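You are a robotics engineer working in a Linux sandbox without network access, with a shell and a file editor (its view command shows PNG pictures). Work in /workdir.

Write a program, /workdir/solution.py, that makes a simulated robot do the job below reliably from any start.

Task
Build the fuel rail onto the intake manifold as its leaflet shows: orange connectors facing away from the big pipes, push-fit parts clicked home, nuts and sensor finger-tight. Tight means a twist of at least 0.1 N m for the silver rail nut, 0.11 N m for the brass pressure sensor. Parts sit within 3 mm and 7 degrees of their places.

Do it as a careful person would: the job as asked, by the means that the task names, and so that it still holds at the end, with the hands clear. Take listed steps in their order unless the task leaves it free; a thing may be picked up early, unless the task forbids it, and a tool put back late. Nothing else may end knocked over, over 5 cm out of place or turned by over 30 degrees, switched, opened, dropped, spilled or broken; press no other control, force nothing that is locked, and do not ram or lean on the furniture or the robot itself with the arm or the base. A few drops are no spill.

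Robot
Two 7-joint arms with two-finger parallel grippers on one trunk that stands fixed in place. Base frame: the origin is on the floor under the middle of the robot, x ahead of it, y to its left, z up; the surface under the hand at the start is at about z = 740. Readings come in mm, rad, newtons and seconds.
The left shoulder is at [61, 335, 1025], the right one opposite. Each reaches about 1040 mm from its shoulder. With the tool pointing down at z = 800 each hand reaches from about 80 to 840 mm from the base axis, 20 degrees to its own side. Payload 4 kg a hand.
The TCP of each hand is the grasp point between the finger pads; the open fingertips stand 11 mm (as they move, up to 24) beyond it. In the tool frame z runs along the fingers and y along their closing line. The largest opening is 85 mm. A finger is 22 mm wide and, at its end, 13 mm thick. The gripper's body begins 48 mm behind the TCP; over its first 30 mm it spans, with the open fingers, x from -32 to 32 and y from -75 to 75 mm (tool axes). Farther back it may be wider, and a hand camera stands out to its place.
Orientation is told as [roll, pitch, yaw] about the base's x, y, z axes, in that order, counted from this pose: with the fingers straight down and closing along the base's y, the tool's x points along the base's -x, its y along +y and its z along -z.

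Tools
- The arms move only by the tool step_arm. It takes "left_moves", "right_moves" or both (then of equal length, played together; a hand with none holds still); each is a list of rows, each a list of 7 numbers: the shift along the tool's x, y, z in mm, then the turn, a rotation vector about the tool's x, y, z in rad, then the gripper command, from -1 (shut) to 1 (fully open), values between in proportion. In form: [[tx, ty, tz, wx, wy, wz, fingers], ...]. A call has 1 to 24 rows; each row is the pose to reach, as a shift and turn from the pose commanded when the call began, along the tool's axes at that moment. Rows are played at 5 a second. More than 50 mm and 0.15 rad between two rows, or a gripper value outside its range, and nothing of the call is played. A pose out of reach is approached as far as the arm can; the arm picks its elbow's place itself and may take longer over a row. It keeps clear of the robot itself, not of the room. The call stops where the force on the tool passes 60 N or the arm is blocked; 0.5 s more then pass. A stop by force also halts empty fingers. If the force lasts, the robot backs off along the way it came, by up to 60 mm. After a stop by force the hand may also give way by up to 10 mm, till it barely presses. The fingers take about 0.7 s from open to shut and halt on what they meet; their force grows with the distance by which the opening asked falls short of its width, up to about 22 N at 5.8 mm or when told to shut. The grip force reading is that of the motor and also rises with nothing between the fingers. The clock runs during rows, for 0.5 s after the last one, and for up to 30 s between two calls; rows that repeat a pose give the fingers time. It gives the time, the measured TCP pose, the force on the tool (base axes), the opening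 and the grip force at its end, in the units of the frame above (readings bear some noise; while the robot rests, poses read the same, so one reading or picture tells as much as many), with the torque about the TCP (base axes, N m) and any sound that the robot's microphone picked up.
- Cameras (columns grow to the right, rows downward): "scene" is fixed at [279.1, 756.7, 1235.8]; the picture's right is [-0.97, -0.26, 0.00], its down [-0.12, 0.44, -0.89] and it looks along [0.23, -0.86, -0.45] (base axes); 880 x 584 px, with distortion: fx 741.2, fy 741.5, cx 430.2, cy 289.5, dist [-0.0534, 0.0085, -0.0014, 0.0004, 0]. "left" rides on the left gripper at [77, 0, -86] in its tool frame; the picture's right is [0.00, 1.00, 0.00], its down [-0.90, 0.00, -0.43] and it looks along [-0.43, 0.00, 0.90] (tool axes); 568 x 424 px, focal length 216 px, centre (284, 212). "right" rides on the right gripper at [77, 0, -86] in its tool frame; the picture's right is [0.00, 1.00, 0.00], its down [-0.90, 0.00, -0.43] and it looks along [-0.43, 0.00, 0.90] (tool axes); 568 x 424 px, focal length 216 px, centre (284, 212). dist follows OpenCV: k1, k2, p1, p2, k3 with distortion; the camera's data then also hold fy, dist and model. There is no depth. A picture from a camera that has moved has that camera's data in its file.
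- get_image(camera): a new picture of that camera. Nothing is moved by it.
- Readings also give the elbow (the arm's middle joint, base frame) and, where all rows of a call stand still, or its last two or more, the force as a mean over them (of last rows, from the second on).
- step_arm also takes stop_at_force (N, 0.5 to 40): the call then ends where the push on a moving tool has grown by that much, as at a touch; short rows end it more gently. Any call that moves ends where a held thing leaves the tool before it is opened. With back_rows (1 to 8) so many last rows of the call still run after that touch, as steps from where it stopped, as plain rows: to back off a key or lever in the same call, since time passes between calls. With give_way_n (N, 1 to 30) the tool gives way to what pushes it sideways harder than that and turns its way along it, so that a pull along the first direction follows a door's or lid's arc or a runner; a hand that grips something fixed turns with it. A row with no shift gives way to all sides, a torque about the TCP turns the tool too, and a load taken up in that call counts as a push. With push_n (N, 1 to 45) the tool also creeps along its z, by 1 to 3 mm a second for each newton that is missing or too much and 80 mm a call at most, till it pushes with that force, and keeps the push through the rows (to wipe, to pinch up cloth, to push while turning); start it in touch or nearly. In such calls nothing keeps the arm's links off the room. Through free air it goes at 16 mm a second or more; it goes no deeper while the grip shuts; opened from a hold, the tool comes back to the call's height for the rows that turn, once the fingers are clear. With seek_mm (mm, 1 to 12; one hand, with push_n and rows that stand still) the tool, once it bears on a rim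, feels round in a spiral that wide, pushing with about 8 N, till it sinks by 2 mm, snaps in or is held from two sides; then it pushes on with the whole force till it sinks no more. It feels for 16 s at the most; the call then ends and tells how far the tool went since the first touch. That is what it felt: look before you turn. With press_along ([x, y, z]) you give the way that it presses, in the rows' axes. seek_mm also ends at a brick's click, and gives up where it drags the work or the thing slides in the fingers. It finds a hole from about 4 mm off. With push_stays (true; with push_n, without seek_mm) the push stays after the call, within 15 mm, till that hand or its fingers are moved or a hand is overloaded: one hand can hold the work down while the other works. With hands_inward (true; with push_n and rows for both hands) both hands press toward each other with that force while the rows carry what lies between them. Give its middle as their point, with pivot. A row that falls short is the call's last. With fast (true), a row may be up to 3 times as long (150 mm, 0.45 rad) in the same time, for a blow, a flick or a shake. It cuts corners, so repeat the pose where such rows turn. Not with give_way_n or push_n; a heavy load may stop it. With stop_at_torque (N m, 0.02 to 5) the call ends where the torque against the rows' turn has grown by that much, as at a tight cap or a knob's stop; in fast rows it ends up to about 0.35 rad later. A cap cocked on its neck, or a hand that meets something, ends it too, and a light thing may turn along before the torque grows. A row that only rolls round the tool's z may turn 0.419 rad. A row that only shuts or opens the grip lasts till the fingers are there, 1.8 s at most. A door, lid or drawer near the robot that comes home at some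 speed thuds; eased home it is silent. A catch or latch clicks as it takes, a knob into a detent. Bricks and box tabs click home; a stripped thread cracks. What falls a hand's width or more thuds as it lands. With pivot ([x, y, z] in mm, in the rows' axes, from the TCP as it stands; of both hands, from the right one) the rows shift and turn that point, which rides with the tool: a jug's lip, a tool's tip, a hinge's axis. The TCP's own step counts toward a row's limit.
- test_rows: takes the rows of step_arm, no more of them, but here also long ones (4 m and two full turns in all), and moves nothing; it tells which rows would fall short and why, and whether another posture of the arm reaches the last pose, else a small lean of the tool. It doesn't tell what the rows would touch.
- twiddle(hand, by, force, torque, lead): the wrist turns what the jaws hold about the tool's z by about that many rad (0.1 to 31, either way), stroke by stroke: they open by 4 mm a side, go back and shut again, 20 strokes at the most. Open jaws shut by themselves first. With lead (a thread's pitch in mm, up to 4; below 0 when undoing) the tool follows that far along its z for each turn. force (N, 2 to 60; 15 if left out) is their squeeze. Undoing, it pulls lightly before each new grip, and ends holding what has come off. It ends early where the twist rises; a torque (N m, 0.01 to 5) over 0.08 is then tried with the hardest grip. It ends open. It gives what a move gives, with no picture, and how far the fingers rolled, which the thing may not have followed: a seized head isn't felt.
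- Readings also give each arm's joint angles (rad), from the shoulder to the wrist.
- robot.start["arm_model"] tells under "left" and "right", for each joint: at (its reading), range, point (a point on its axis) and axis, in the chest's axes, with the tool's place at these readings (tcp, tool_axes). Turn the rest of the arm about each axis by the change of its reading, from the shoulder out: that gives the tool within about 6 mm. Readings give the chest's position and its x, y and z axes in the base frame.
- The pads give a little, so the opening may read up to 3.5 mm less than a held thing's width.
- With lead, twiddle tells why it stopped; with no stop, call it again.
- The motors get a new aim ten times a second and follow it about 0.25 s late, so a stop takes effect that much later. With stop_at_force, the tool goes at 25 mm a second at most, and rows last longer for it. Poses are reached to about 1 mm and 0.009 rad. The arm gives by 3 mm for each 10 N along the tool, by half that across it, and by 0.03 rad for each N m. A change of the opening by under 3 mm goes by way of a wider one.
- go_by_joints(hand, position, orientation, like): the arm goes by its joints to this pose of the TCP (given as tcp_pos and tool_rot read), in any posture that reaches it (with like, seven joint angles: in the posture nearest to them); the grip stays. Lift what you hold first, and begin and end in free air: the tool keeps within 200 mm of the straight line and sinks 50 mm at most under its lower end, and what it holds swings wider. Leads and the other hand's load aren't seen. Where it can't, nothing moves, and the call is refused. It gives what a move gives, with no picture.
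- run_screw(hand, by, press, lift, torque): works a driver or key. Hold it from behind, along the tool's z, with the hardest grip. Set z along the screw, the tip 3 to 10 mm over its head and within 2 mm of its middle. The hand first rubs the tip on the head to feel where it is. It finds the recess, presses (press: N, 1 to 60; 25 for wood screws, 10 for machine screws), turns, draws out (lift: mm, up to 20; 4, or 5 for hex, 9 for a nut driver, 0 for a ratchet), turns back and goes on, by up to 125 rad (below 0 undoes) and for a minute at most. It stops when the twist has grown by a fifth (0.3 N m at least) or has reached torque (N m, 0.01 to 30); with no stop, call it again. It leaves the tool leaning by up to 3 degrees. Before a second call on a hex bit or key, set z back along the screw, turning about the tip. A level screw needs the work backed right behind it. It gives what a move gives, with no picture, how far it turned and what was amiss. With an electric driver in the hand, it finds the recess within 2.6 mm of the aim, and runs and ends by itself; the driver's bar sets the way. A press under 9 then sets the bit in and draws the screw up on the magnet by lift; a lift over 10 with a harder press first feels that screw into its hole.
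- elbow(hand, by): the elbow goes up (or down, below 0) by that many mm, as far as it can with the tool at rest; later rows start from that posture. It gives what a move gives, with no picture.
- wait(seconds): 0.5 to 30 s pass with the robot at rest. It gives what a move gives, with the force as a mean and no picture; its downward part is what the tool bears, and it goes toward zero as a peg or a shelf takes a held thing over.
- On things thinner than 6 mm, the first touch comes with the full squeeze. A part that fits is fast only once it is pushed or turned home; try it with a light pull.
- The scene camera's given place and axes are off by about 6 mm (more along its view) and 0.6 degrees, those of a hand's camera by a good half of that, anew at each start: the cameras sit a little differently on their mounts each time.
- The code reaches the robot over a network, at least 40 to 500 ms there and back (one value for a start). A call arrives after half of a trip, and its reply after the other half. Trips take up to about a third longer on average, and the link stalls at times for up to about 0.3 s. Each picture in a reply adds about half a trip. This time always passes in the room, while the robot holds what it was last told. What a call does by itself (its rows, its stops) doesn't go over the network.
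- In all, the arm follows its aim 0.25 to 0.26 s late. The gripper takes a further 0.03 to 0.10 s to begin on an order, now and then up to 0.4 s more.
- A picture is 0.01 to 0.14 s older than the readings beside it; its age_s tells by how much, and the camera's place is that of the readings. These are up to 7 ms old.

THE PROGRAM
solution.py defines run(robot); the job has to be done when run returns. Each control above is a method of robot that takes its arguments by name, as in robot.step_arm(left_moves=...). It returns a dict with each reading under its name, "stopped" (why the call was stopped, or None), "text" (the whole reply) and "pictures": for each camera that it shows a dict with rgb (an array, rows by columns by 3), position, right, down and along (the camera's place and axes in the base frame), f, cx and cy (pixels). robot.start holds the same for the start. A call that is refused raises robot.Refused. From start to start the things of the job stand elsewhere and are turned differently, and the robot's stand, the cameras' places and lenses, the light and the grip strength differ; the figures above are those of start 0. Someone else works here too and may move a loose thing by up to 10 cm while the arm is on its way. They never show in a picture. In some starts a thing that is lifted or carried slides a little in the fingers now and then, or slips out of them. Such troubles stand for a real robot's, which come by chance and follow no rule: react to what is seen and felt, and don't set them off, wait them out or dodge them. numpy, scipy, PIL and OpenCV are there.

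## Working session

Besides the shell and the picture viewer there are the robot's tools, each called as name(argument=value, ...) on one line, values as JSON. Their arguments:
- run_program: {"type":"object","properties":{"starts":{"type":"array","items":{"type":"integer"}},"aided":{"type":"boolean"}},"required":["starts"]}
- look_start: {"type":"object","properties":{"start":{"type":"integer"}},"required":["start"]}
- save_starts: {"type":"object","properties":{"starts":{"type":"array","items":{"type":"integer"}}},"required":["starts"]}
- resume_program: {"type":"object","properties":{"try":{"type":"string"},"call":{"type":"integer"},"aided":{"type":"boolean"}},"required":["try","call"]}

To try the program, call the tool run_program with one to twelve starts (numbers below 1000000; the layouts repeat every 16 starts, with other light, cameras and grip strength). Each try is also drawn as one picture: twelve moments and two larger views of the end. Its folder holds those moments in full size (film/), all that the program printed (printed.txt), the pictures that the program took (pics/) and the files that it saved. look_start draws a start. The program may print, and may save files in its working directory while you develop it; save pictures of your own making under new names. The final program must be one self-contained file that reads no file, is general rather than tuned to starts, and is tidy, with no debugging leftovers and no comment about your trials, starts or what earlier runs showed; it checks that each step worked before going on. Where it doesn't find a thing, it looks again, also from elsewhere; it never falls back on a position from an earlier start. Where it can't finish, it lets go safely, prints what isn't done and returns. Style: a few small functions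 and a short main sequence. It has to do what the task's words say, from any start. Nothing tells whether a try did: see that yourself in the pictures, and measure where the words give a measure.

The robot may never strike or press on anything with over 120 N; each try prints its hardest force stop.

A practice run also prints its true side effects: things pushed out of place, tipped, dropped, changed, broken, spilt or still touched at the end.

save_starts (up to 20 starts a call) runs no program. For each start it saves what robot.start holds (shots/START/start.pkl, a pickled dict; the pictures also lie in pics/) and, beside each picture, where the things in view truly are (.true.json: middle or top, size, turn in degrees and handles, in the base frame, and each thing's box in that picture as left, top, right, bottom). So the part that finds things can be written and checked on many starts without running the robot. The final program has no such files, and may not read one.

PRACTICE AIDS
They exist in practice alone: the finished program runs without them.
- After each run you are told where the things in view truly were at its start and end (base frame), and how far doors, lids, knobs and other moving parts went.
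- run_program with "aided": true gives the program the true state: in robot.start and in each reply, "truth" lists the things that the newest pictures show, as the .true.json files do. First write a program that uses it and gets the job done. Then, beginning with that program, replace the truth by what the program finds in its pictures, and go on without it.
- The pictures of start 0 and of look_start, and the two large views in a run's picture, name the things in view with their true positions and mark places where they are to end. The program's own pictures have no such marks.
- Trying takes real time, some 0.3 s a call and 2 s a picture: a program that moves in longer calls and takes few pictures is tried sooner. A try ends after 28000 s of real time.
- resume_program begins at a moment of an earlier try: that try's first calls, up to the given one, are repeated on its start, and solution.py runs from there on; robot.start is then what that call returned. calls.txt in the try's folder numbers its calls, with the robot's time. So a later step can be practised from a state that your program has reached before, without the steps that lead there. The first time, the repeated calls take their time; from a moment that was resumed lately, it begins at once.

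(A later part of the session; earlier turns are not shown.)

```bash
cd /workdir; cat src/a_geometry.py src/b_models.py
```

```text
"""Builds the fuel rail onto the intake manifold, as its leaflet shows.

Lengths are in mm, angles in rad, and a pose is a 4 x 4 matrix in the base frame. Every thing is a
list of rods and boxes, which serves to find it in the hand cameras and to keep the hands off it.
"""
from collections import namedtuple
from contextlib import suppress
from functools import cache
from itertools import product

import cv2
import numpy as np
from numpy import pi
from numpy.linalg import inv, norm
from scipy.optimize import least_squares
from scipy.spatial.transform import Rotation


class Trouble(Exception):
    """A step did not work out."""


class OutOfReach(Trouble):
    """An arm fell short of its goal."""


# ---------------------------------------------------------------- poses and solids

Piece = namedtuple("Piece", "pose half is_round bore colour has_edges", defaults=[True])


def frame(at=(0, 0, 0), turn=(0, 0, 0)):
    pose = np.eye(4)
    pose[:3, :3], pose[:3, 3] = Rotation.from_rotvec(turn).as_matrix(), at
    return pose


def frames(axes, angles):
    """Poses at the origin, one for each row of Euler angles."""
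    poses = np.tile(np.eye(4), (len(angles), 1, 1))
    poses[:, :3, :3] = Rotation.from_euler(axes, angles).as_matrix()
    return poses


def apply(pose, points):
    return np.asarray(points, float) @ pose[:3, :3].T + pose[:3, 3]


def raised(pose, by):
    return frame((0, 0, by)) @ pose


def rotvec(pose):
    return Rotation.from_matrix(pose[:3, :3]).as_rotvec()


def apart(first, second):
    return norm(first[:3, 3] - second[:3, 3])


def tilt(pose):
    return np.arccos(np.clip(pose[..., 2, 2], -1, 1))


def wrap(angle):
    return (angle + pi) % (2 * pi) - pi


def rod(colour, radius, low, high, x=0, y=0, bore=0):
    half = np.array([radius, radius, (high - low) / 2])
    return Piece(frame((x, y, (low + high) / 2)), half, True, bore, colour)


def box(colour, at, size, turn=(0, 0, 0)):
    return Piece(frame(at, turn), np.array(size) / 2, False, 0, colour)


def block(x0, x1, y0, y1, top):
    return box("", ((x0 + x1) / 2, (y0 + y1) / 2, top / 2), (x1 - x0, y1 - y0, top))


def placed(model, pose):
    return [piece._replace(pose=pose @ piece.pose) for piece in model]


def distances(points, pieces):
    """How far each piece is from each point; below 0 where the point is inside."""
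    poses, half, is_round = (np.array([piece[k] for piece in pieces]) for k in range(3))
    local = (np.reshape(points, (1, -1, 3)) - poses[:, None, :3, 3]) @ poses[:, :3, :3]
    x, y, z = (abs(local[..., k]) - half[:, k, None] for k in range(3))
    x[is_round], y[is_round] = np.hypot(local[is_round, :, 0], local[is_round, :, 1]) - half[is_round, :1], -1e3
    return np.sqrt(x.clip(0) ** 2 + y.clip(0) ** 2 + z.clip(0) ** 2) + np.maximum(np.maximum(x, y), z).clip(None, 0)


def near(points, pieces, reach):
    """The pieces within reach of any of the points."""
    return [piece for piece, gap in zip(pieces, distances(points, pieces).min(1)) if gap < reach] if pieces else []


def clearance(points, pieces):
    """The least distance between the points and the pieces, or 30 if it is more."""
    return distances(points, pieces).min(initial=30) if pieces else 30


def corners(piece):
    return apply(piece.pose, np.array(list(product((-1, 1), repeat=3))) * piece.half)


def crossing(starts, rays, piece):
    """At what multiples of the rays they enter and leave the piece."""
    start, ray, half = apply(inv(piece.pose), starts), rays @ piece.pose[:3, :3] + 1e-9, piece.half - 0.15
    ends = np.stack([(-half - start) / ray, (half - start) / ray])
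    enter, leave = ends.min(0).max(-1), ends.max(0).min(-1)
    if piece.is_round:
        span = (ray[..., :2] ** 2).sum(-1)
        nearest = -(start * ray)[..., :2].sum(-1) / span
        chord = np.sqrt((nearest ** 2 - ((start[..., :2] ** 2).sum(-1) - half[0] ** 2) / span).clip(0))
        enter, leave = np.maximum(enter, nearest - chord), np.minimum(leave, nearest + chord)
    return enter, leave


def hidden(points, eye, pieces):
    """Which points have a piece between them and the eye."""
    hit = np.zeros(len(points), bool)
    for piece in pieces:
        enter, leave = crossing(points, eye - points, piece)
        hit |= np.maximum(enter, 0) < np.minimum(leave, 1)
    return hit


class Relief:
    """How high the solids stand over each mm of the bench, once grown by each of some margins."""

    def __init__(self, solids, level, margins):
        self.corner, self.size = np.array([50, -700]), np.array([900, 1400])
        heights = np.zeros(self.size, np.float32)
        for piece in solids:
            cells = (corners(piece)[:, :2] - self.corner).round().astype(int).clip(0, self.size - 1)
            (x0, y0), (x1, y1) = cells.min(0), cells.max(0)
            feet = np.mgrid[x0:x1 + 1, y0:y1 + 1, :1].reshape(3, -1).T + (*self.corner, 0)
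            enter, leave = crossing(feet, np.array([0, 0, 1]), piece)
            patch = heights[x0:x1 + 1, y0:y1 + 1]
            patch[:] = np.maximum(patch, (leave * (enter < leave)).reshape(patch.shape))
        discs = (np.uint8(np.hypot(*np.mgrid[-r:r + 1, -r:r + 1]) < r + 0.4) for r in margins)
        grown = [cv2.dilate(heights, disc).ravel() + r for disc, r in zip(discs, margins)]
        self.heights = np.maximum(grown, np.float32(level + 0.7))

    def lack(self, points):
        """For each margin, how far each point would have to rise to keep it."""
        x, y = ((points[:, k] - (self.corner[k] - 0.5)).astype(int) for k in (0, 1))
        return self.heights.take(x * self.size[1] + y, 1, mode="clip") - points[:, 2]


def skin(pieces, gap):
    """Points all over the pieces, about `gap` apart; each with its normal and its piece's number."""
    def spread(low, high):
        return np.linspace(low, high, int((high - low) / gap) + 2)

    found = []
    for number, piece in enumerate(pieces):
        x, y, z = piece.half
        if piece.is_round:
            circles = [(x, h, 0) for h in spread(-z, z)]
            circles += [(r, s * z, s) for r in spread(piece.bore, x)[:-1] for s in (-1, 1)]
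            faces = [(r * np.cos(a), r * np.sin(a), h, np.cos(a) * (not s), np.sin(a) * (not s), s)
                     for r, h, s in circles for a in spread(-pi * r, pi * r)[1:] / max(r, 1)]
        else:
            faces = [(*point, *(np.eye(3)[k] * np.sign(point[k])))
                     for point in product(spread(-x, x), spread(-y, y), spread(-z, z))
                     for k in range(3) if abs(point[k]) == piece.half[k]]
        faces = np.array(faces)
        found.append(np.c_[apply(piece.pose, faces[:, :3]), faces[:, 3:] @ piece.pose[:3, :3].T, [number] * len(faces)])
    found = np.vstack(found)
    return found[distances(found[:, :3], pieces).min(0) > -0.1]


def line(start, end):
    """Points along an edge, each with the edge's direction."""
    length = norm(end - start)
    count = int(np.clip(length / 2.3, 2, 40))
    points = start + np.outer((np.arange(count) + 0.5) / count, end - start)
    return np.c_[points, np.tile((end - start) / length, (count, 1))]


def ring(radius, height):
    angle = np.linspace(0, 2 * pi, int(np.clip(radius * 4, 4, 36)), endpoint=False)
    c, s = np.cos(angle), np.sin(angle)
    return np.c_[radius * c, radius * s, height + 0 * c, -s, c, 0 * c]


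def outline(piece, eye):
    """The edges of a piece as they would show from the eye."""
    radius, _, half = piece.half
    if piece.is_round:
        x, y, _ = apply(inv(piece.pose), eye)
        edges = [ring(r, z) for r in (radius, piece.bore) if r for z in (-half, half)]
        for angle in np.arctan2(y, x) + np.arccos(min(1, radius / np.hypot(x, y))) * np.array([-1, 1]):
            top = np.array([radius * np.cos(angle), radius * np.sin(angle), half])
            edges.append(line(top * [1, 1, -1], top))
    else:
        edges = [line(np.roll([-1, a, b], k) * piece.half, np.roll([1, a, b], k) * piece.half)
                 for k, a, b in product(range(3), (-1, 1), (-1, 1))]
    edges = np.vstack(edges)
    return np.c_[apply(piece.pose, edges[:, :3]), edges[:, 3:] @ piece.pose[:3, :3].T]


# ---------------------------------------------------------------- the things

# The manifold's and the rail's x runs along them, their y towards the big pipes.
BOSSES, STUDS, NIPPLES, PORTS, STUD_Y = (-144, -48, 48, 144), (-96, 96), (-152, 152), (-40, 35), 34
MANIFOLD = [box("silver", (0, 26, 4), (368, 88, 8)),
            *(rod("silver", 14, 8, 28, x, bore=9.7) for x in BOSSES),
            *(rod("silver", 22, 8, 52, x, 42, bore=18) for x in BOSSES),
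            *(rod("silver", 9.5, 8, 65, x, STUD_Y) for x in STUDS),
            *(rod("silver", 4, 65, 125, x, STUD_Y) for x in STUDS)]
RAIL = [*placed([rod("silver", 10, -167, 167)], frame(turn=(0, pi / 2, 0))),
        *(rod("silver", 10.7, -22, -6, x) for x in BOSSES),
        *(rod("silver", 10, 5, 20, x, bore=5.6) for x in PORTS),
        *(rod("silver", 3.9, 8, 30, x) for x in NIPPLES),
        *(box("silver", (x, 23, 8), (22, 46, 3.4)) for x in STUDS),
        *(rod("silver", 4.5, 9.5, 9.8, x, STUD_Y) for x in STUDS)]
# The bench's frame lies on its top, under the rack, with x towards the wall.
RACK_HOLES, RACK_TOP = (-85.2, -25.3, 27.8, 77.8, 127.8, 177.8), 27
RACK = [rod("silver", 5.5, RACK_TOP - 0.1, RACK_TOP, 0, y) for y in RACK_HOLES]
# Rack, rail stand, ledge and leaflets; then the stations to the left and right, and their small kit.
FIXTURES = [block(-14, 14, -111, 201, RACK_TOP), block(178, 202, -167, 173, 4),
            *(rod("", 6, 4, 24, 190, y) for y in (-141, 147)), *(rod("", 4, 4, 40, 210, y) for y in (-93, 99)),
            *(block(202, 218, y - 10, y + 10, 4) for y in (-93, 99)),
            block(285, 400, -700, 700, 81), box("", (420, 0, 220), (100, 1400, 400), (0, 0.4, 0)),
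            block(-80, -49, 368, 600, 45), rod("", 55, 0, 55, 100, 450),
            block(88, 211, -280, -252, 35), rod("", 7, 35, 85, 110, -266), rod("", 10, 35, 132, 187, -266),
            block(66, 237, -520, -318, 10), block(78, 230, -500, -337, 79), block(137, 163, -337, -316, 36),
            block(100, 235, -480, -370, 210)]
KIT = [rod("", 23, 0, 14, 89, 305), rod("", 13, 0, 17, 0, 308), rod("", 6, 0, 20, -66, 308),
       *(rod("", 14, 0, 44, 2, y) for y in (-267, -320, -374)), *(rod("", 7, 0, 12, -74, y) for y in (-266, -312, -359))]

# A small part's z runs from its foot to its top, as it sits when fitted.
PARTS = {
    "spacer": [rod("brown", 9, 0, 40, bore=4.7)],
    "grommet": [rod("black", 8.75, 0, 15, bore=5.3)],
    "injector": [box("orange", (0, -13.1, 49.8), (12.3, 17.4, 9.6), (-0.44, 0, 0)), rod("silver", 4.75, 0, 22),
                 rod("silver", 8.5, 22, 38), rod("black", 8.5, 38, 60), rod("black", 5, 60, 76),
                 rod("green", 6, 69.5, 72.5), box("black", (0, -21, 53.5), (9.4, 0.4, 6), (-0.44, 0, 0))],
    "nut": [rod("silver", 7, 2, 11, bore=4), rod("silver", 8.5, 0, 2)],
    "damper": [rod("red", 15, 12.5, 29), rod("red", 17, 20.5, 23.5), rod("silver", 4.7, 0, 9.3),
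               rod("red", 9, 10, 32)._replace(has_edges=False), rod("red", 3, 9.3, 33)._replace(has_edges=False)],
    "sensor": [rod("brass", 12, 9, 20), rod("brass", 4.7, 0, 9), rod("black", 9, 20, 32), rod("black", 7, 32, 41, bore=5)],
    "cap": [rod("yellow", 8, 16, 18), rod("yellow", 6.5, 0, 16, bore=4)]}
# The slants at which a part comes to rest, and the patches that give it away: colour, radius, height.
RESTS = {"spacer": (0, pi / 2), "grommet": (0, pi / 2), "injector": (0, pi / 2), "nut": (0, pi, 1.7),
         "damper": (0, pi, 1.4), "sensor": (0, pi, 1.75), "cap": (0, pi, 1.5)}
PATCHES = {"spacer": [("brown", 9, 30), ("brown", 9, 12)], "grommet": [("black", 9, 10)], "nut": [("silver", 7, 8)],
           "injector": [("orange", 6, 11), ("orange", 6, 53)], "damper": [("red", 15, 20)],
           "sensor": [("brass", 11, 16), ("black", 8, 32)], "cap": [("yellow", 8, 12)]}
# Ranges of hue (degrees), saturation and value, once the picture is balanced on the blue mat.
COLOURS = {"brown": (5, 25, 0.35, 1, 25, 200), "red": (-12, 7, 0.38, 1, 60, 255), "orange": (14, 30, 0.45, 1, 95, 255),
           "brass": (35, 50, 0.32, 1, 40, 255), "yellow": (50, 66, 0.36, 1, 70, 255), "green": (125, 165, 0.4, 1, 40, 255),
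           "black": (-180, 180, 0, 1, 0, 92), "silver": (-180, 180, 0, 0.17, 85, 255)}


MODELS = {"manifold": MANIFOLD, "rail": RAIL, **PARTS}


def grip(height, width, depth=5, x=0, turn=(0, 0, 0), spins=()):
    """A round stretch for the pads: its frame, its width, and how far the tips reach past it."""
    return frame((x, 0, height), turn), width, depth, spins


def endwise(length):
    return grip(length / 2, length, turn=(pi / 2, 0, 0), spins=(0, pi))


# The best grips come first. Beyond the first FIRM ones, the part would swing if it were turned up.
FIRM = 3
GRIPS = {"spacer": [grip(28, 18), grip(18, 18), endwise(40)], "grommet": [grip(13.5, 18), grip(9, 18), endwise(15)],
         "cap": [grip(16, 16), endwise(18)], "nut": [grip(8.5, 15), endwise(11)], "damper": [grip(21, 34), endwise(33)],
         "sensor": [grip(16, 25), grip(28, 18), endwise(41)],
         "injector": [grip(50, 17, spins=(-pi / 2, pi / 2)), grip(30, 17), endwise(76), grip(73, 12), grip(9, 10)],
         "rail": [grip(0, 20, 10, -2, (0, pi / 2, 0)), *(grip(16, 20, x=x) for x in PORTS)]}

# The leaflet's steps in order. For each kind: its seats on the manifold, how far above its seat it
# first meets its mate, below what height it has surely gone in, and what holds it there.
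Step = namedtuple("Step", "seats entry inside fastening")
STEPS = {"spacer": Step([(x, STUD_Y, 65) for x in STUDS], 61, 4, "weight"),
         "grommet": Step([(x, 0, 21) for x in BOSSES], 7, 2.5, "weight"),
         "injector": Step([(x, 0, 14) for x in BOSSES], 22, 10, "click"),
         "rail": Step([(0, 0, 99)], 21, 11, "click"),
         "nut": Step([(x, STUD_Y, 109) for x in STUDS], 17, 13.5, "thread"),
         "damper": Step([(PORTS[0], 0, 110)], 9, 5.5, "click"),
         "sensor": Step([(PORTS[1], 0, 110)], 9, 6.8, "thread"),
         "cap": Step([(x, 0, 113) for x in NIPPLES], 16, 9, "click")}
KEYED, PITCH, TIGHT = ("injector", "rail"), 1.25, 0.18


@cache
def body(kind):
    """Points all over a thing, in its own frame."""
    return skin(MODELS[kind], 3 if kind in PARTS else 6)[:, :3]


def middle(kind, pose):
    return apply(pose, (0, 0, (body(kind)[:, 2].min() + body(kind)[:, 2].max()) / 2))


CAMERA = (77, 0, -86)


@cache
def hand_model(width):
    """The hand in its tool frame: pads, fingers, knuckles, outer links, body, wrist and camera."""
    tip, side = fingertip(width), width / 2
    pair = [((0, side + 3.5, tip - 19), (22, 7, 38)), ((0, side + 6.5, tip - 24), (21, 13, 38)),
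            ((0, side + 14, tip - 52), (38, 32, 30)), ((0, 52, -70), (34, 48, 72))]
    return [*(box("black", np.multiply(at, (1, s, 1)), size) for at, size in pair for s in (-1, 1)),
            box("black", (0, 0, -70), (60, 80, 50)), rod("black", 47, -340, -95),
            box("black", (72, 0, -150), (80, 48, 130))]


def fingertip(width):
    """How far the fingertips stand beyond the TCP at this opening."""
    return 24 - 0.93 * (57 - np.sqrt(57 ** 2 - (width / 2 - 5) ** 2))
```

```bash
cd /workdir; cat src/e_arm.py
```

```text
# ---------------------------------------------------------------- the arms

def tool(at, yaw, lean=(0, 0)):
    """A tool pose: fingers down, camera towards `yaw`, then the wrist leant towards x and y."""
    return frame(at, (-lean[1], lean[0], 0)) @ frame(turn=(0, 0, yaw)) @ frame(turn=(pi, 0, 0))


def heading(poses):
    camera = poses[..., :2, 0] + poses[..., :2, 2] * poses[..., 2, :1] / (1.000001 - poses[..., 2, 2:3])
    return np.arctan2(camera[..., 1], camera[..., 0])


def tool_terms(pose):
    """The arguments of tool() for this pose, in one row."""
    return np.r_[pose[:3, 3], heading(pose), -pose[:2, 2] * (pi - tilt(pose)) / (norm(pose[:2, 2]) + 1e-12)]


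@cache
def hand_skin(*widths):
    """Points all over the hand at these openings."""
    return np.vstack([skin(model[part], gap)[:, :3] for model in map(hand_model, widths)
                      for part, gap in ((slice(4), 2.5), (slice(4, 8), 5), (slice(8, None), 10))])


class Arm:
    HAND, POSTURE = 310, [-0.45, 0.12, 0, 1.68, 0, 1.34, 0.47]

    def __init__(self, robot, side):
        self.robot, self.side, self.sign = robot, side, 1 if side == "left" else -1
        self.shoulder = np.array([60, 335 * self.sign, 1025])
        self.home = tool((380, 490 * self.sign, 1060), 0)
        self.mount, self.opening, self.heard = np.eye(4), 85, ""
        self.note(robot.start)

    def note(self, reply, aim=None):
        """Takes in a reply. The aim that rows count from is drawn towards the pose measured."""
        def reading(name):
            return reply[f"{self.side}_{name}"]

        self.pose = frame(reading("tcp_pos"))
        turn = Rotation.from_euler("xyz", reading("tool_rot")) * Rotation.from_euler("y", pi)
        self.pose[:3, :3] = turn.as_matrix()
        self.width, self.joints = reading("gripper_width"), reading("joint angles")
        self.heard += str(reply.get("heard") or "")
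        if aim is None or reply["stopped"] or "out of reach" in reply["text"] or apart(aim, self.pose) > 6:
            self.aim = self.pose
        else:
            error = inv(aim) @ self.pose
            self.aim = aim @ frame(0.3 * error[:3, 3], 0.3 * rotvec(error))
        log_reply(self, reply)  #DEV
        return reply

    def call(self, control, **arguments):
        try:
            return control(**arguments)
        except self.robot.Refused as refusal:
            raise Trouble(f"the robot refused: {refusal}") from refusal

    def is_parked(self):
        return apart(self.pose, self.home) < 15

    def is_holding(self):
        return self.opening == 0 and self.width > 4

    def has_clicked(self):
        return self.heard.rfind("snap") > self.heard.rfind("pop")

    def stretch(self, poses):
        """From the shoulder to the wrist."""
        return poses[..., :3, 3] - self.HAND * poses[..., :3, 2] - self.shoulder

    def bearing(self, poses):
        return np.arctan2(self.stretch(poses)[..., 1], self.stretch(poses)[..., 0])

    def strain(self, poses):
        """How awkward poses are for this arm; infinite where they are out of reach."""
        length, bearing = norm(self.stretch(poses), axis=-1), self.bearing(poses)
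        twist = abs(wrap(heading(poses) - bearing))
        within = (length > 300) & (length < 710) & (bearing * self.sign > -1.2)
        within &= twist < 2.75 - 0.4 * (pi - tilt(poses))
        return np.where(within, 0.04 * twist ** 2 + ((length - 480) / 400) ** 2 + ((length - 500) / 260) ** 4, np.inf)

    def eased(self, pose):
        """The pose, with the wrist leant towards the shoulder as far as the arm's length asks."""
        for _ in range(30):
            if norm(self.stretch(pose)) < 718:
                break
            axis = np.cross(pose[:3, 2], self.stretch(pose))
            pose = pose @ frame(turn=0.015 * axis @ pose[:3, :3] / norm(axis))
        return pose

    def path(self, goals, step):
        """Poses from here through the goals in straight lines, turning the way the wrist allows."""
        def unwound(pose, middle):
            terms = tool_terms(pose)
            terms[3] = middle + wrap(terms[3] - middle)
            return terms

        path = [unwound(self.aim, self.bearing(self.aim) - self.sign * self.joints[6])]
        for goal in map(self.eased, goals):
            change = unwound(goal, self.bearing(goal)) - path[-1]
            count = int(max(norm(change[:3]) / step, (abs(change[3]) + norm(change[4:])) / 0.13)) + 1
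            path += list(np.linspace(path[-1], path[-1] + change, count + 1)[1:])
        return [tool(terms[:3], terms[3], terms[4:]) for terms in path[1:]]

    def play(self, poses, **options):
        steps = [inv(self.aim) @ pose for pose in poses]
        rows = [[*map(float, (*step[:3, 3], *rotvec(step), self.opening / 42.5 - 1))] for step in steps]
        return self.note(self.call(self.robot.step_arm, **{f"{self.side}_moves": rows}, **options), poses[-1])

    def go(self, *goals, step=45, **options):
        """Moves through the goals; returns why it stopped early, if it did."""
        path = self.path(goals, step)
        for first in range(0, len(path), 24):
            reply = self.play(path[first:first + 24], **options)
            if reply["stopped"] or "out of reach" in reply["text"]:
                return reply["stopped"] or "out of reach"

    def feel(self, goal, force, step=5):
        """Moves slowly till the push grows by this force; returns how far above the goal it ends."""
        stopped = self.go(goal, step=step, stop_at_force=force)
        if stopped and "force" not in stopped:
            raise Trouble(stopped)
        return self.pose[2, 3] - goal[2, 3]

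    def vantage(self, pose, relief):
        """The pose, raised till the hand has room at any opening."""
        pose = self.eased(pose)
        return raised(pose, relief.lack(apply(pose, hand_skin(0, 40, 85))).max(initial=0))

    def travel(self, goal, relief, load=np.empty((0, 3))):
        """Goes up, across and down to the goal, as low as the relief allows for the hand and its load.
        The hand crosses upright, since a leaning one may flip the wrist over."""
        points = np.vstack([hand_skin(round(self.width)), load])
        for step in (25 if len(load) else 45, 15):
            way = [self.aim, goal]
            if apart(*way) > 60 or norm(rotvec(inv(self.aim) @ goal)) > 0.2:
                way[1:1] = [tool(pose[:3, 3], heading(pose)) for pose in way if tilt(pose) < pi - 0.25]
            height = max(pose[2, 3] + relief.lack(apply(pose, points)).max() for pose in self.path(way, 15))
            way = [raised(pose, max(height - pose[2, 3], 0)) for pose in way] + [goal]
            turns = [pose for last, pose in zip([self.aim, *way], way) if norm(pose - last) > 0.05]
            stopped = self.go(*np.repeat(turns, 2, 0), step=step)
            if stopped and stopped != "out of reach":
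                raise Trouble(f"the {self.side} hand did not get through: {stopped}")
            if apart(self.pose, goal) < 6:
                return
            if self.joints[5] < 0 or abs(self.joints[4]) > 1.7:
                self.unwind()
        raise OutOfReach(f"the {self.side} hand fell short")

    def unwind(self):
        """Goes home and takes the usual posture there."""
        self.go(raised(self.aim, self.home[2, 3] - self.aim[2, 3]))
        self.go(self.home)
        self.note(self.call(self.robot.go_by_joints, hand=self.side, position=self.home[:3, 3].tolist(),
                            orientation=[0, 0, pi], like=self.POSTURE))

    def grip(self, opening):
        if opening != self.opening:
            self.opening, aim = opening, self.aim
            self.play([aim])
            self.aim = aim

    def twiddle(self, angle):
        """Screws on what is between the fingers; tells whether it came tight."""
        reply = self.note(self.call(self.robot.twiddle, hand=self.side, by=angle, lead=PITCH, torque=TIGHT))
        self.opening = self.width
        return "torque asked for" in str(reply["stopped"])

    def look(self):
        picture = self.robot.get_image(camera=self.side)["pictures"][self.side]
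        log_view(self, picture)  #DEV
        return View(picture, self.mount, placed(hand_model(self.width), self.pose))
```

```bash
cd /workdir; cat src/f_plan.py
```

```text
# ---------------------------------------------------------------- planning grasps

Thing = namedtuple("Thing", "kind pose")
Move = namedtuple("Move", "arm hold width goal tightness")
TURNS = np.arange(24) * pi / 12
SPUN = frames("z", TURNS[:, None])
SPARE, TOUCHING, BACK = 8, 20, frame((0, 0, -35))


def awkwardness(tools):
    """The cost of a hand's slant; infinite if it leans too far or closes too steeply."""
    lean, cant = pi - tilt(tools), abs(tools[..., 2, 1])
    return np.where((lean < 1.1) & (cant < 0.55), 0.5 * lean + 0.4 * lean ** 2 + 2 * cant, np.inf)


def before(pose, by=25):
    """From where the fingers slide in to a grasp: as nearly from above as the plane of the pads allows."""
    way = pose[2, :3] * (1, 0, 1)
    return pose @ frame(by * way / norm(way))


def cheapest(costs, surcharge):
    """The index with about the least cost plus surcharge, or None, and that sum. Works out few surcharges."""
    best, least = None, TOUCHING
    for index in np.argsort(costs):
        if costs[index] + 0.1 >= least:
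            break
        if (total := costs[index] + surcharge(index)) < least:
            best, least = index, total
    return best, least


def even_terms(thing):
    """Evenly spaced grasps, as rows of: which grip, spin round it, lean, and shift along and into the pads."""
    rows = []
    for rank, (spot, _, _, spins) in enumerate(GRIPS[thing.kind]):
        x, y = (thing.pose @ spot)[2, :2]
        rows += product([rank], spins or np.arctan2(y, x) + TURNS, TURNS, (0, -6, 6), [0])
    return np.array(rows)[grasps(thing, np.array(rows))[2] < np.inf]


def grasps(thing, terms):
    """For rows of terms: the tool's poses in the thing's frame, the widths and the costs."""
    rank, spin, lean, along, into = terms.T
    spots, widths, depths = (np.array([grip[k] for grip in GRIPS[thing.kind]])[rank.astype(int)] for k in range(3))
    holds = spots @ frames("ZYX", np.c_[spin, lean, pi + 0 * spin])
    holds[:, :3, 3] += along[:, None] * holds[:, :3, 0] + (into + depths - fingertip(widths))[:, None] * holds[:, :3, 2]
    return holds, widths, awkwardness(thing.pose @ holds) + 0.3 * rank + 0.06 * np.hypot(along, into)


class Planner:
    """Finds grasps that keep the hand clear of the solids, both where a thing is and where it goes."""

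    def __init__(self, arms, solids, level):
        self.arms, self.relief, self.known = arms, Relief(solids, level, (0, 1, 2, 3, 5)), {}

    def tightness(self, pose, width):
        """The cost of the lack of room round the open hand; over TOUCHING by how much of it would touch."""
        key = (*np.round(pose[:3] * [50, 50, 50, 3]).flat, width)
            for stride in (15, 1):
                lack = self.relief.lack(apply(pose, hand_skin(min(width + SPARE, 85))[::stride]))
                if lack[0].max() > 0:
                    break
            touch = (stride * lack[0].clip(0, 4).sum()) ** 0.5 / 4
            self.known[key] = TOUCHING + touch if touch else (1.5, 0.8, 0.4, 0.2, 0)[(lack[1:].max(1) < 0).sum()]

    def pick_cost(self, thing, hold, width):
        pose = thing.pose @ hold
        cost = self.tightness(pose, width)
        if cost < TOUCHING and abs(pose[2, 1]) > 0.05:
            cost = max(cost, self.tightness(before(pose), width))
        fouls = cost < TOUCHING and clearance(apply(inv(hold), body(thing.kind)), hand_model(width)[:6]) < -0.7
        return cost + TOUCHING * fouls

    def difficulty(self, thing, terms):
        """The cost of the best of these grasps."""
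        holds, widths, costs = grasps(thing, terms)
        return cheapest(costs, lambda k: self.pick_cost(thing, holds[k], widths[k]))[1]

    def options(self, thing):
        """Yields the terms of the even grasps if one of them is easy, then with others bred from the best."""
        brood = [even_terms(thing)]
        if self.difficulty(thing, brood[0]) < 0.75:
            yield brood[0]
        has_spins = np.array([bool(grip[3]) for grip in GRIPS[thing.kind]])
        for size in (1, 1, 0.7, 0.7, 0.5, 0.3):
            costs = [cost + (cost < np.inf and self.pick_cost(thing, hold, width))
                     for hold, width, cost in zip(*grasps(thing, brood[-1]))]
            ranked, ranks = brood[-1][np.argsort(costs)], range(len(has_spins))
            terms = np.vstack([ranked[ranked[:, 0] == rank][:40 // len(ranks)] for rank in ranks]).repeat(10, 0)
            steps = size * DICE.normal(0, (0, 0.1, 0.1, 2, 2), terms.shape)
            steps[has_spins[terms[:, 0].astype(int)], 1] = 0
            brood.append((terms + steps).clip((0, -99, -99, -8.5, -3), (9, 99, 99, 8.5, 8)))
        yield np.vstack(brood)

    def move(self, thing, terms, goals):
        """The easiest move of the thing to one of the goals by one of these grasps, or None."""
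        @cache
        def at_start(pick):
            return self.pick_cost(thing, holds[pick], widths[pick])

        def at_both_ends(index):
            _, pick, goal = np.unravel_index(index, totals.shape)
            if at_start(pick) >= TOUCHING:
                return TOUCHING
            return at_start(pick) + max(self.tightness(ends[pick, goal] @ way, widths[pick]) for way in (frame(), BACK))

        terms = terms[(terms[:, 0] < FIRM) | (abs(tilt(goals[0]) - tilt(thing.pose)) < 0.6)]
        if not len(terms):
            return None
        holds, widths, costs = grasps(thing, terms)
        ends = np.array(goals) @ holds[:, None]
        totals = np.array([(costs + arm.strain(thing.pose @ holds) + 0.1 * arm.is_parked())[:, None]
                           + awkwardness(ends) + 0.5 * arm.strain(raised(ends, 30)) for arm in self.arms])
        best, _ = cheapest(totals.ravel(), at_both_ends)
        if best is not None:
            side, pick, goal = np.unravel_index(best, totals.shape)
            return Move(self.arms[side], holds[pick], widths[pick], goals[goal], at_start(pick))
```

```bash
cd /workdir; cat src/g_bench.py
```

```text
# ---------------------------------------------------------------- what lies where

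RACK_VIEWS = [((-30, 45, 170), 0), ((0, 130, 150), -pi / 2), ((0, -40, 150), pi / 2), ((50, 45, 170), 0, (-0.4, 0)),
              ((-45, 45, 140), 0, (0.55, 0))]
SURVEY = {"left": [(-105, 60), (30, 60), (170, 80), (150, 250), (20, 250), (-105, 240)],
          "right": [(-105, -90), (30, -90), (170, -80), (130, -240), (20, -240), (-105, -240)]}


def pieces_of(things):
    return [piece for kind, pose in things for piece in placed(MODELS[kind], pose)]


def is_sure(kind, fit):
    """Whether a likeness is good enough; black and silver are common, so such things need more."""
    return fit > (0.4 if kind in ("grommet", "nut", "rail") else 0.3)


class Bench:
    """Keeps track of the things by looking at them with the two hands."""

    def __init__(self, robot):
        self.arms = [Arm(robot, "left"), Arm(robot, "right")]
        self.pose, self.manifold, self.loose, self.fitted, self.snags = frame((420, 50, 740)), None, [], [], []
        self.reliefs = {}

    @property
    def level(self):
        return self.pose[2, 3]

    def assembly(self):
        return MANIFOLD + pieces_of(self.fitted)

    def missing(self, kind):
        """The seats for this kind that are still empty."""
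        return [frame(place) for place in STEPS[kind].seats
                if all(thing.kind != kind or norm(thing.pose[:3, 3] - place) > 5 for thing in self.fitted)]

    def is_by_seat(self, thing):
        """Whether a loose thing is stuck on its way to a seat."""
        offsets = [(inv(self.manifold @ seat) @ thing.pose)[:3, 3] for seat in self.missing(thing.kind)]
        return any(norm(offset[:2]) < 8 and offset[2] > -4 for offset in offsets)

    def but(self, *things):
        """The loose things other than these."""
        return [other for other in self.loose if all(other is not thing for thing in things)]

    def solids(self, *without):
        """The things and the fixtures. Till the manifold is found, a block stands for it."""
        if self.manifold is None:
            return placed([*FIXTURES, block(0, 285, -260, 260, 105)], self.pose)
        return placed(FIXTURES, self.pose) + placed(self.assembly(), self.manifold) + pieces_of(self.but(*without))

    def obstacles(self, *without):
        """The solids, the neighbours' kit where no part lies in its place, and what the fingers have met."""
        points = np.vstack([apply(pose, body(kind)) for kind, pose in self.loose] + [np.zeros(3)])
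        kit = [piece for piece in placed(KIT, self.pose) if clearance(points, [piece]) > -3]
        return self.solids(*without) + kit + self.snags

    def relief(self):
        """What the hands keep over on their way: all that is known, and room for unseen small parts."""
        solids = self.obstacles()
        key = np.array([piece.pose for piece in solids]).tobytes()
        if key not in self.reliefs:
            self.reliefs = {key: Relief(solids, self.level + 40, [13])}
        return self.reliefs[key]

    def travel(self, arm, goal, *load):
        """Parks the other arm, then takes this one to the goal."""
        for other in self.arms:
            if other is not arm and not other.is_parked():
                other.travel(other.home, self.relief())
        arm.travel(goal, self.relief(), *load)

    def set_fingers(self, arm, opening):
        """Changes the empty hand's opening, high enough to touch nothing."""
        if opening != arm.opening and apart(free := arm.vantage(arm.aim, self.relief()), arm.aim) > 5:
            arm.go(free, step=25)
        arm.grip(opening)

    def look_from(self, arm, poses):
        """Pictures from the poses, each raised till the hand has room, or from as near as the arm gets."""
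        views = []
        for pose in poses:
            with suppress(OutOfReach):
                self.travel(arm, arm.vantage(pose, self.relief()))
            views.append(arm.look())
        return views

    def calibrate(self):
        """Finds the rack, and measures on it the bench's pose and how each camera sits."""
        views, holes = [], [(RACK_TOP, 5.5, [(0, y) for y in RACK_HOLES])]
        for spot in ((370, 100), (440, 220), (440, -20), (300, 100)):
            views += self.look_from(self.arms[0], [tool((*spot, 1000), 0)])
            found, score = find_by_holes(holes, views, self.pose, 0, 5, np.arange(-0.5, 0.5, 0.008))
            if score > 0.6:
                break
        else:
            raise Trouble("the rack was not found")
        self.pose = found
        for arm in self.arms:
            for shift in (0, 20, -20):
                views = self.look_from(arm, [self.pose @ frame((0, shift, 0)) @ tool(*terms) for terms in RACK_VIEWS])
                mount, pose, agreement = calibrate(views, self.pose)
                log("CALIBRATED", mount[:3, 3], pstr(pose), agreement)  #DEV
                if agreement > 0.6 and norm(mount[:3, 3]) < 20:
                    break
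            else:
                raise Trouble(f"the {arm.side} camera could not be calibrated")
            arm.mount, self.pose = mount, pose

    def survey(self, offset=0):
        """Looks over the whole bench and finds anew all that is not fitted yet."""
        views = []
        for arm in sorted(self.arms, key=Arm.is_parked):
            self.set_fingers(arm, 85)
            spots = np.add(SURVEY[arm.side], offset)
            views += self.look_from(arm, [self.pose @ tool((*spot, 165), 0) for spot in spots])
        self.find_manifold(views)
        self.loose = list(filter(self.is_by_seat, self.loose))
        if self.wanted("rail"):
            self.find_rail(views)
        for kind in ("injector", "damper", "sensor", "spacer", "cap", "grommet", "nut"):
            if self.wanted(kind):
                self.find_parts(kind, views)
        log("SURVEY", pstr(self.manifold), *(f"\n   {k} {pstr(p)}" for k, p in self.loose))  #DEV

    def wanted(self, kind):
        """How many of this kind are neither fitted nor found."""
        return len(self.missing(kind)) - sum(thing.kind == kind for thing in self.loose)

    def fit_manifold(self, pose, views, others=()):
        return refine(self.assembly(), pose, views, np.array([2, 2, 0.2, 0.001, 0.001, 0.02]), others=others)

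    def follow_manifold(self, views, others):
        """Takes up the little that the manifold has slid; `others` may hide it in part."""
        pose, agreement = self.fit_manifold(self.manifold, views, others)
        log("  manifold", (inv(self.manifold) @ pose)[:3, 3], 1000 * rotvec(inv(self.manifold) @ pose)[2], agreement)  #DEV
        if agreement < 0.35:
            raise Trouble("the manifold is not where it was")
        self.manifold = pose

    def find_manifold(self, views):
        pose, _ = find_by_holes([(52, 18, [(x, 42) for x in BOSSES])], views, self.pose, 0)
        poses = [pose, pose @ frame((0, 84, 0), (0, 0, pi))] + [self.manifold] * (self.manifold is not None)
        pose, agreement = fittest(self.fit_manifold(pose, views) for pose in poses)
        log("manifold agreement", agreement)  #DEV
        if agreement < 0.45:
            raise Trouble("the manifold was not found")
        self.manifold = pose

    def fit_rail(self, pose, views):
        doubt = np.array([2, 2, 1, 0.03, 0.005, 0.02])
        return refine(RAIL, pose, views, doubt, others=placed(self.assembly(), self.manifold))

    def find_rail(self, views):
        holes = [(20, 5.6, [(x, 0) for x in PORTS]), (9.7, 4.5, [(x, STUD_Y) for x in STUDS])]
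        pose, fit = fittest(self.fit_rail(find_by_holes(holes, views, self.pose, z)[0], views) for z in (22, 34))
        log("rail agreement", fit)  #DEV
        if is_sure("rail", fit):
            self.loose.append(Thing("rail", pose))

    def locate(self, kind, spot, views, others):
        """The best pose and fit for a part at the spot, on the bench or on a ledge of what is under it."""
        tops = [top for top in (8, RACK_TOP) if clearance([*spot[:2], self.level + top - 1], others) < 0]
        pose, fit = fittest(locate(kind, spot, views, others, self.level + top) for top in [0] + tops[-1:])
        return pose, fit - 0.15 * (clearance(middle(kind, pose), placed(KIT, self.pose)) < 0)

    def find_parts(self, kind, views):
        """Adds the best likenesses of this kind to the loose things, as many as are still wanted."""
        found, solids = [], self.solids()
        for spot in patches(kind, views, self.pose):
            taken = [piece for pose, fit in found if fit > 0.4 for piece in placed(PARTS[kind][:1], pose)]
            is_free = clearance(spot, solids) > (-6 if kind == "injector" else 1) and clearance(spot, taken) > 5
            if is_free and spot[0] > self.pose[0, 3] - 165:
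                found.append(self.locate(kind, spot, views, solids))
            if sum(is_sure(kind, fit - 0.12) for _, fit in found) >= self.wanted(kind) or len(found) > 25:
                break
        for pose, fit in sorted(found, key=lambda found: -found[1]):
            gaps = [norm(middle(kind, pose) - middle(*other)) for other in self.loose if other.kind == kind]
            if is_sure(kind, fit) and self.wanted(kind) and min(gaps, default=99) > 10:
                self.loose.append(Thing(kind, pose))
                log("  found", kind, fit)  #DEV

    def close_views(self, arm, spot, yaw):
        """Three pictures of the spot from near by, with the camera on a side that sees it."""
        def trio(index):
            above = tool((*spot[:2], max(spot[2] + 55, self.level + 80)), yaws[index])
            return [arm.vantage(above @ frame(shift), relief) for shift in ((0, -60, 0), (0, 60, 0), (30, 0, 0))]

        def drawback(index):
            return sum(2 * hidden(spot[None], apply(pose, CAMERA), solids)[0] + (pose[2, 3] - spot[2]) / 150 - 0.35
                       for pose in trio(index))

        yaws, relief = yaw + TURNS[::3], self.relief()
        solids = [piece for piece in near(spot, self.solids(), 150) if clearance(spot, [piece]) > 4]
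        twists = abs(wrap(yaws - arm.bearing(tool(spot, 0))))
        return self.look_from(arm, trio(cheapest(0.3 * abs(wrap(yaws - yaw)) + 9 * (twists > 2.6), drawback)[0]))

    def recognise(self, thing, views):
        """The thing's pose and fit in these views; it is sought afresh unless it is where it was."""
        kind, others = thing.kind, self.solids(thing)
        if kind == "rail":
            return self.fit_rail(thing.pose, views)
        spot = apply(thing.pose, PARTS[kind][0].pose[:3, 3])
        turn = 0.003 if kind != "injector" and abs(thing.pose[2, 2]) > 0.999 else 0.1
        pose, fit = polish(kind, thing.pose, views, near(spot, others, 100), (2, 2, 1, turn, turn, 0.2))
        if fit > 0.6 or self.is_by_seat(thing):
            return pose, fit
        return fittest([(pose, fit - 0.01), self.locate(kind, spot, views, others)])

    def examine(self, thing, arm, yaw):
        """Looks closely at a loose thing and its neighbours; returns the thing as it truly lies."""
        spot = middle(*thing)
        views = self.close_views(arm, spot, yaw)
        pose, fit = self.recognise(thing, views)
        log("EXAMINE", thing.kind, pstr(thing.pose), "->", pstr(pose), fit)  #DEV
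        self.loose = self.but(thing)
        if not is_sure(thing.kind, fit):
            raise Trouble(f"no {thing.kind} lies where one was seen")
        self.loose.append(Thing(thing.kind, pose))
        for index, other in enumerate(self.loose[:-1]):
            if other.kind != "rail" and clearance(spot, pieces_of([other])) < 30:
                pose, fit = self.recognise(other, views)
                self.loose[index] = Thing(other.kind, pose) if fit > 0.4 else other
                log("  neighbour", other.kind, pstr(other.pose), "->", pstr(pose), fit)  #DEV
        return self.loose[-1]

    def inspect(self, arm, kind, seat):
        """Looks for a thing on its seat, from more sides unless it is plainly there. Adds it to the loose
        things as it is found, and tells whether it sits as it should."""
        def sight(views, heights):
            self.follow_manifold(views, pieces_of([thing]))
            poses, others = (raised(self.manifold @ seat, height) for height in heights), self.solids(thing)
            pose, fit = fittest(self.fit_rail(pose, views) if kind == "rail" else
                                polish(kind, pose, views, others, (0.4, 0.4, 2, 0.03, 0.03, 0.2)) for pose in poses)
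            off = inv(self.manifold @ seat) @ pose
            log("CHECK", kind, len(views), pstr(off), fit, arm.heard)  #DEV
            slant = norm(rotvec(off)) if kind in KEYED else tilt(off)
            return pose, fit > 0.25 and norm(off[:3, 3]) < 2.5 and slant < 0.09

        thing = Thing(kind, self.manifold @ seat)
        self.loose.append(thing)
        pose, sits = sight([arm.look()], [0])
        if not sits:
            views = self.close_views(arm, middle(*thing), heading(arm.pose))
            pose, sits = sight(views, range(0, STEPS[kind].entry + 3, 3))
        self.loose[-1] = Thing(kind, pose)
        return sits
```

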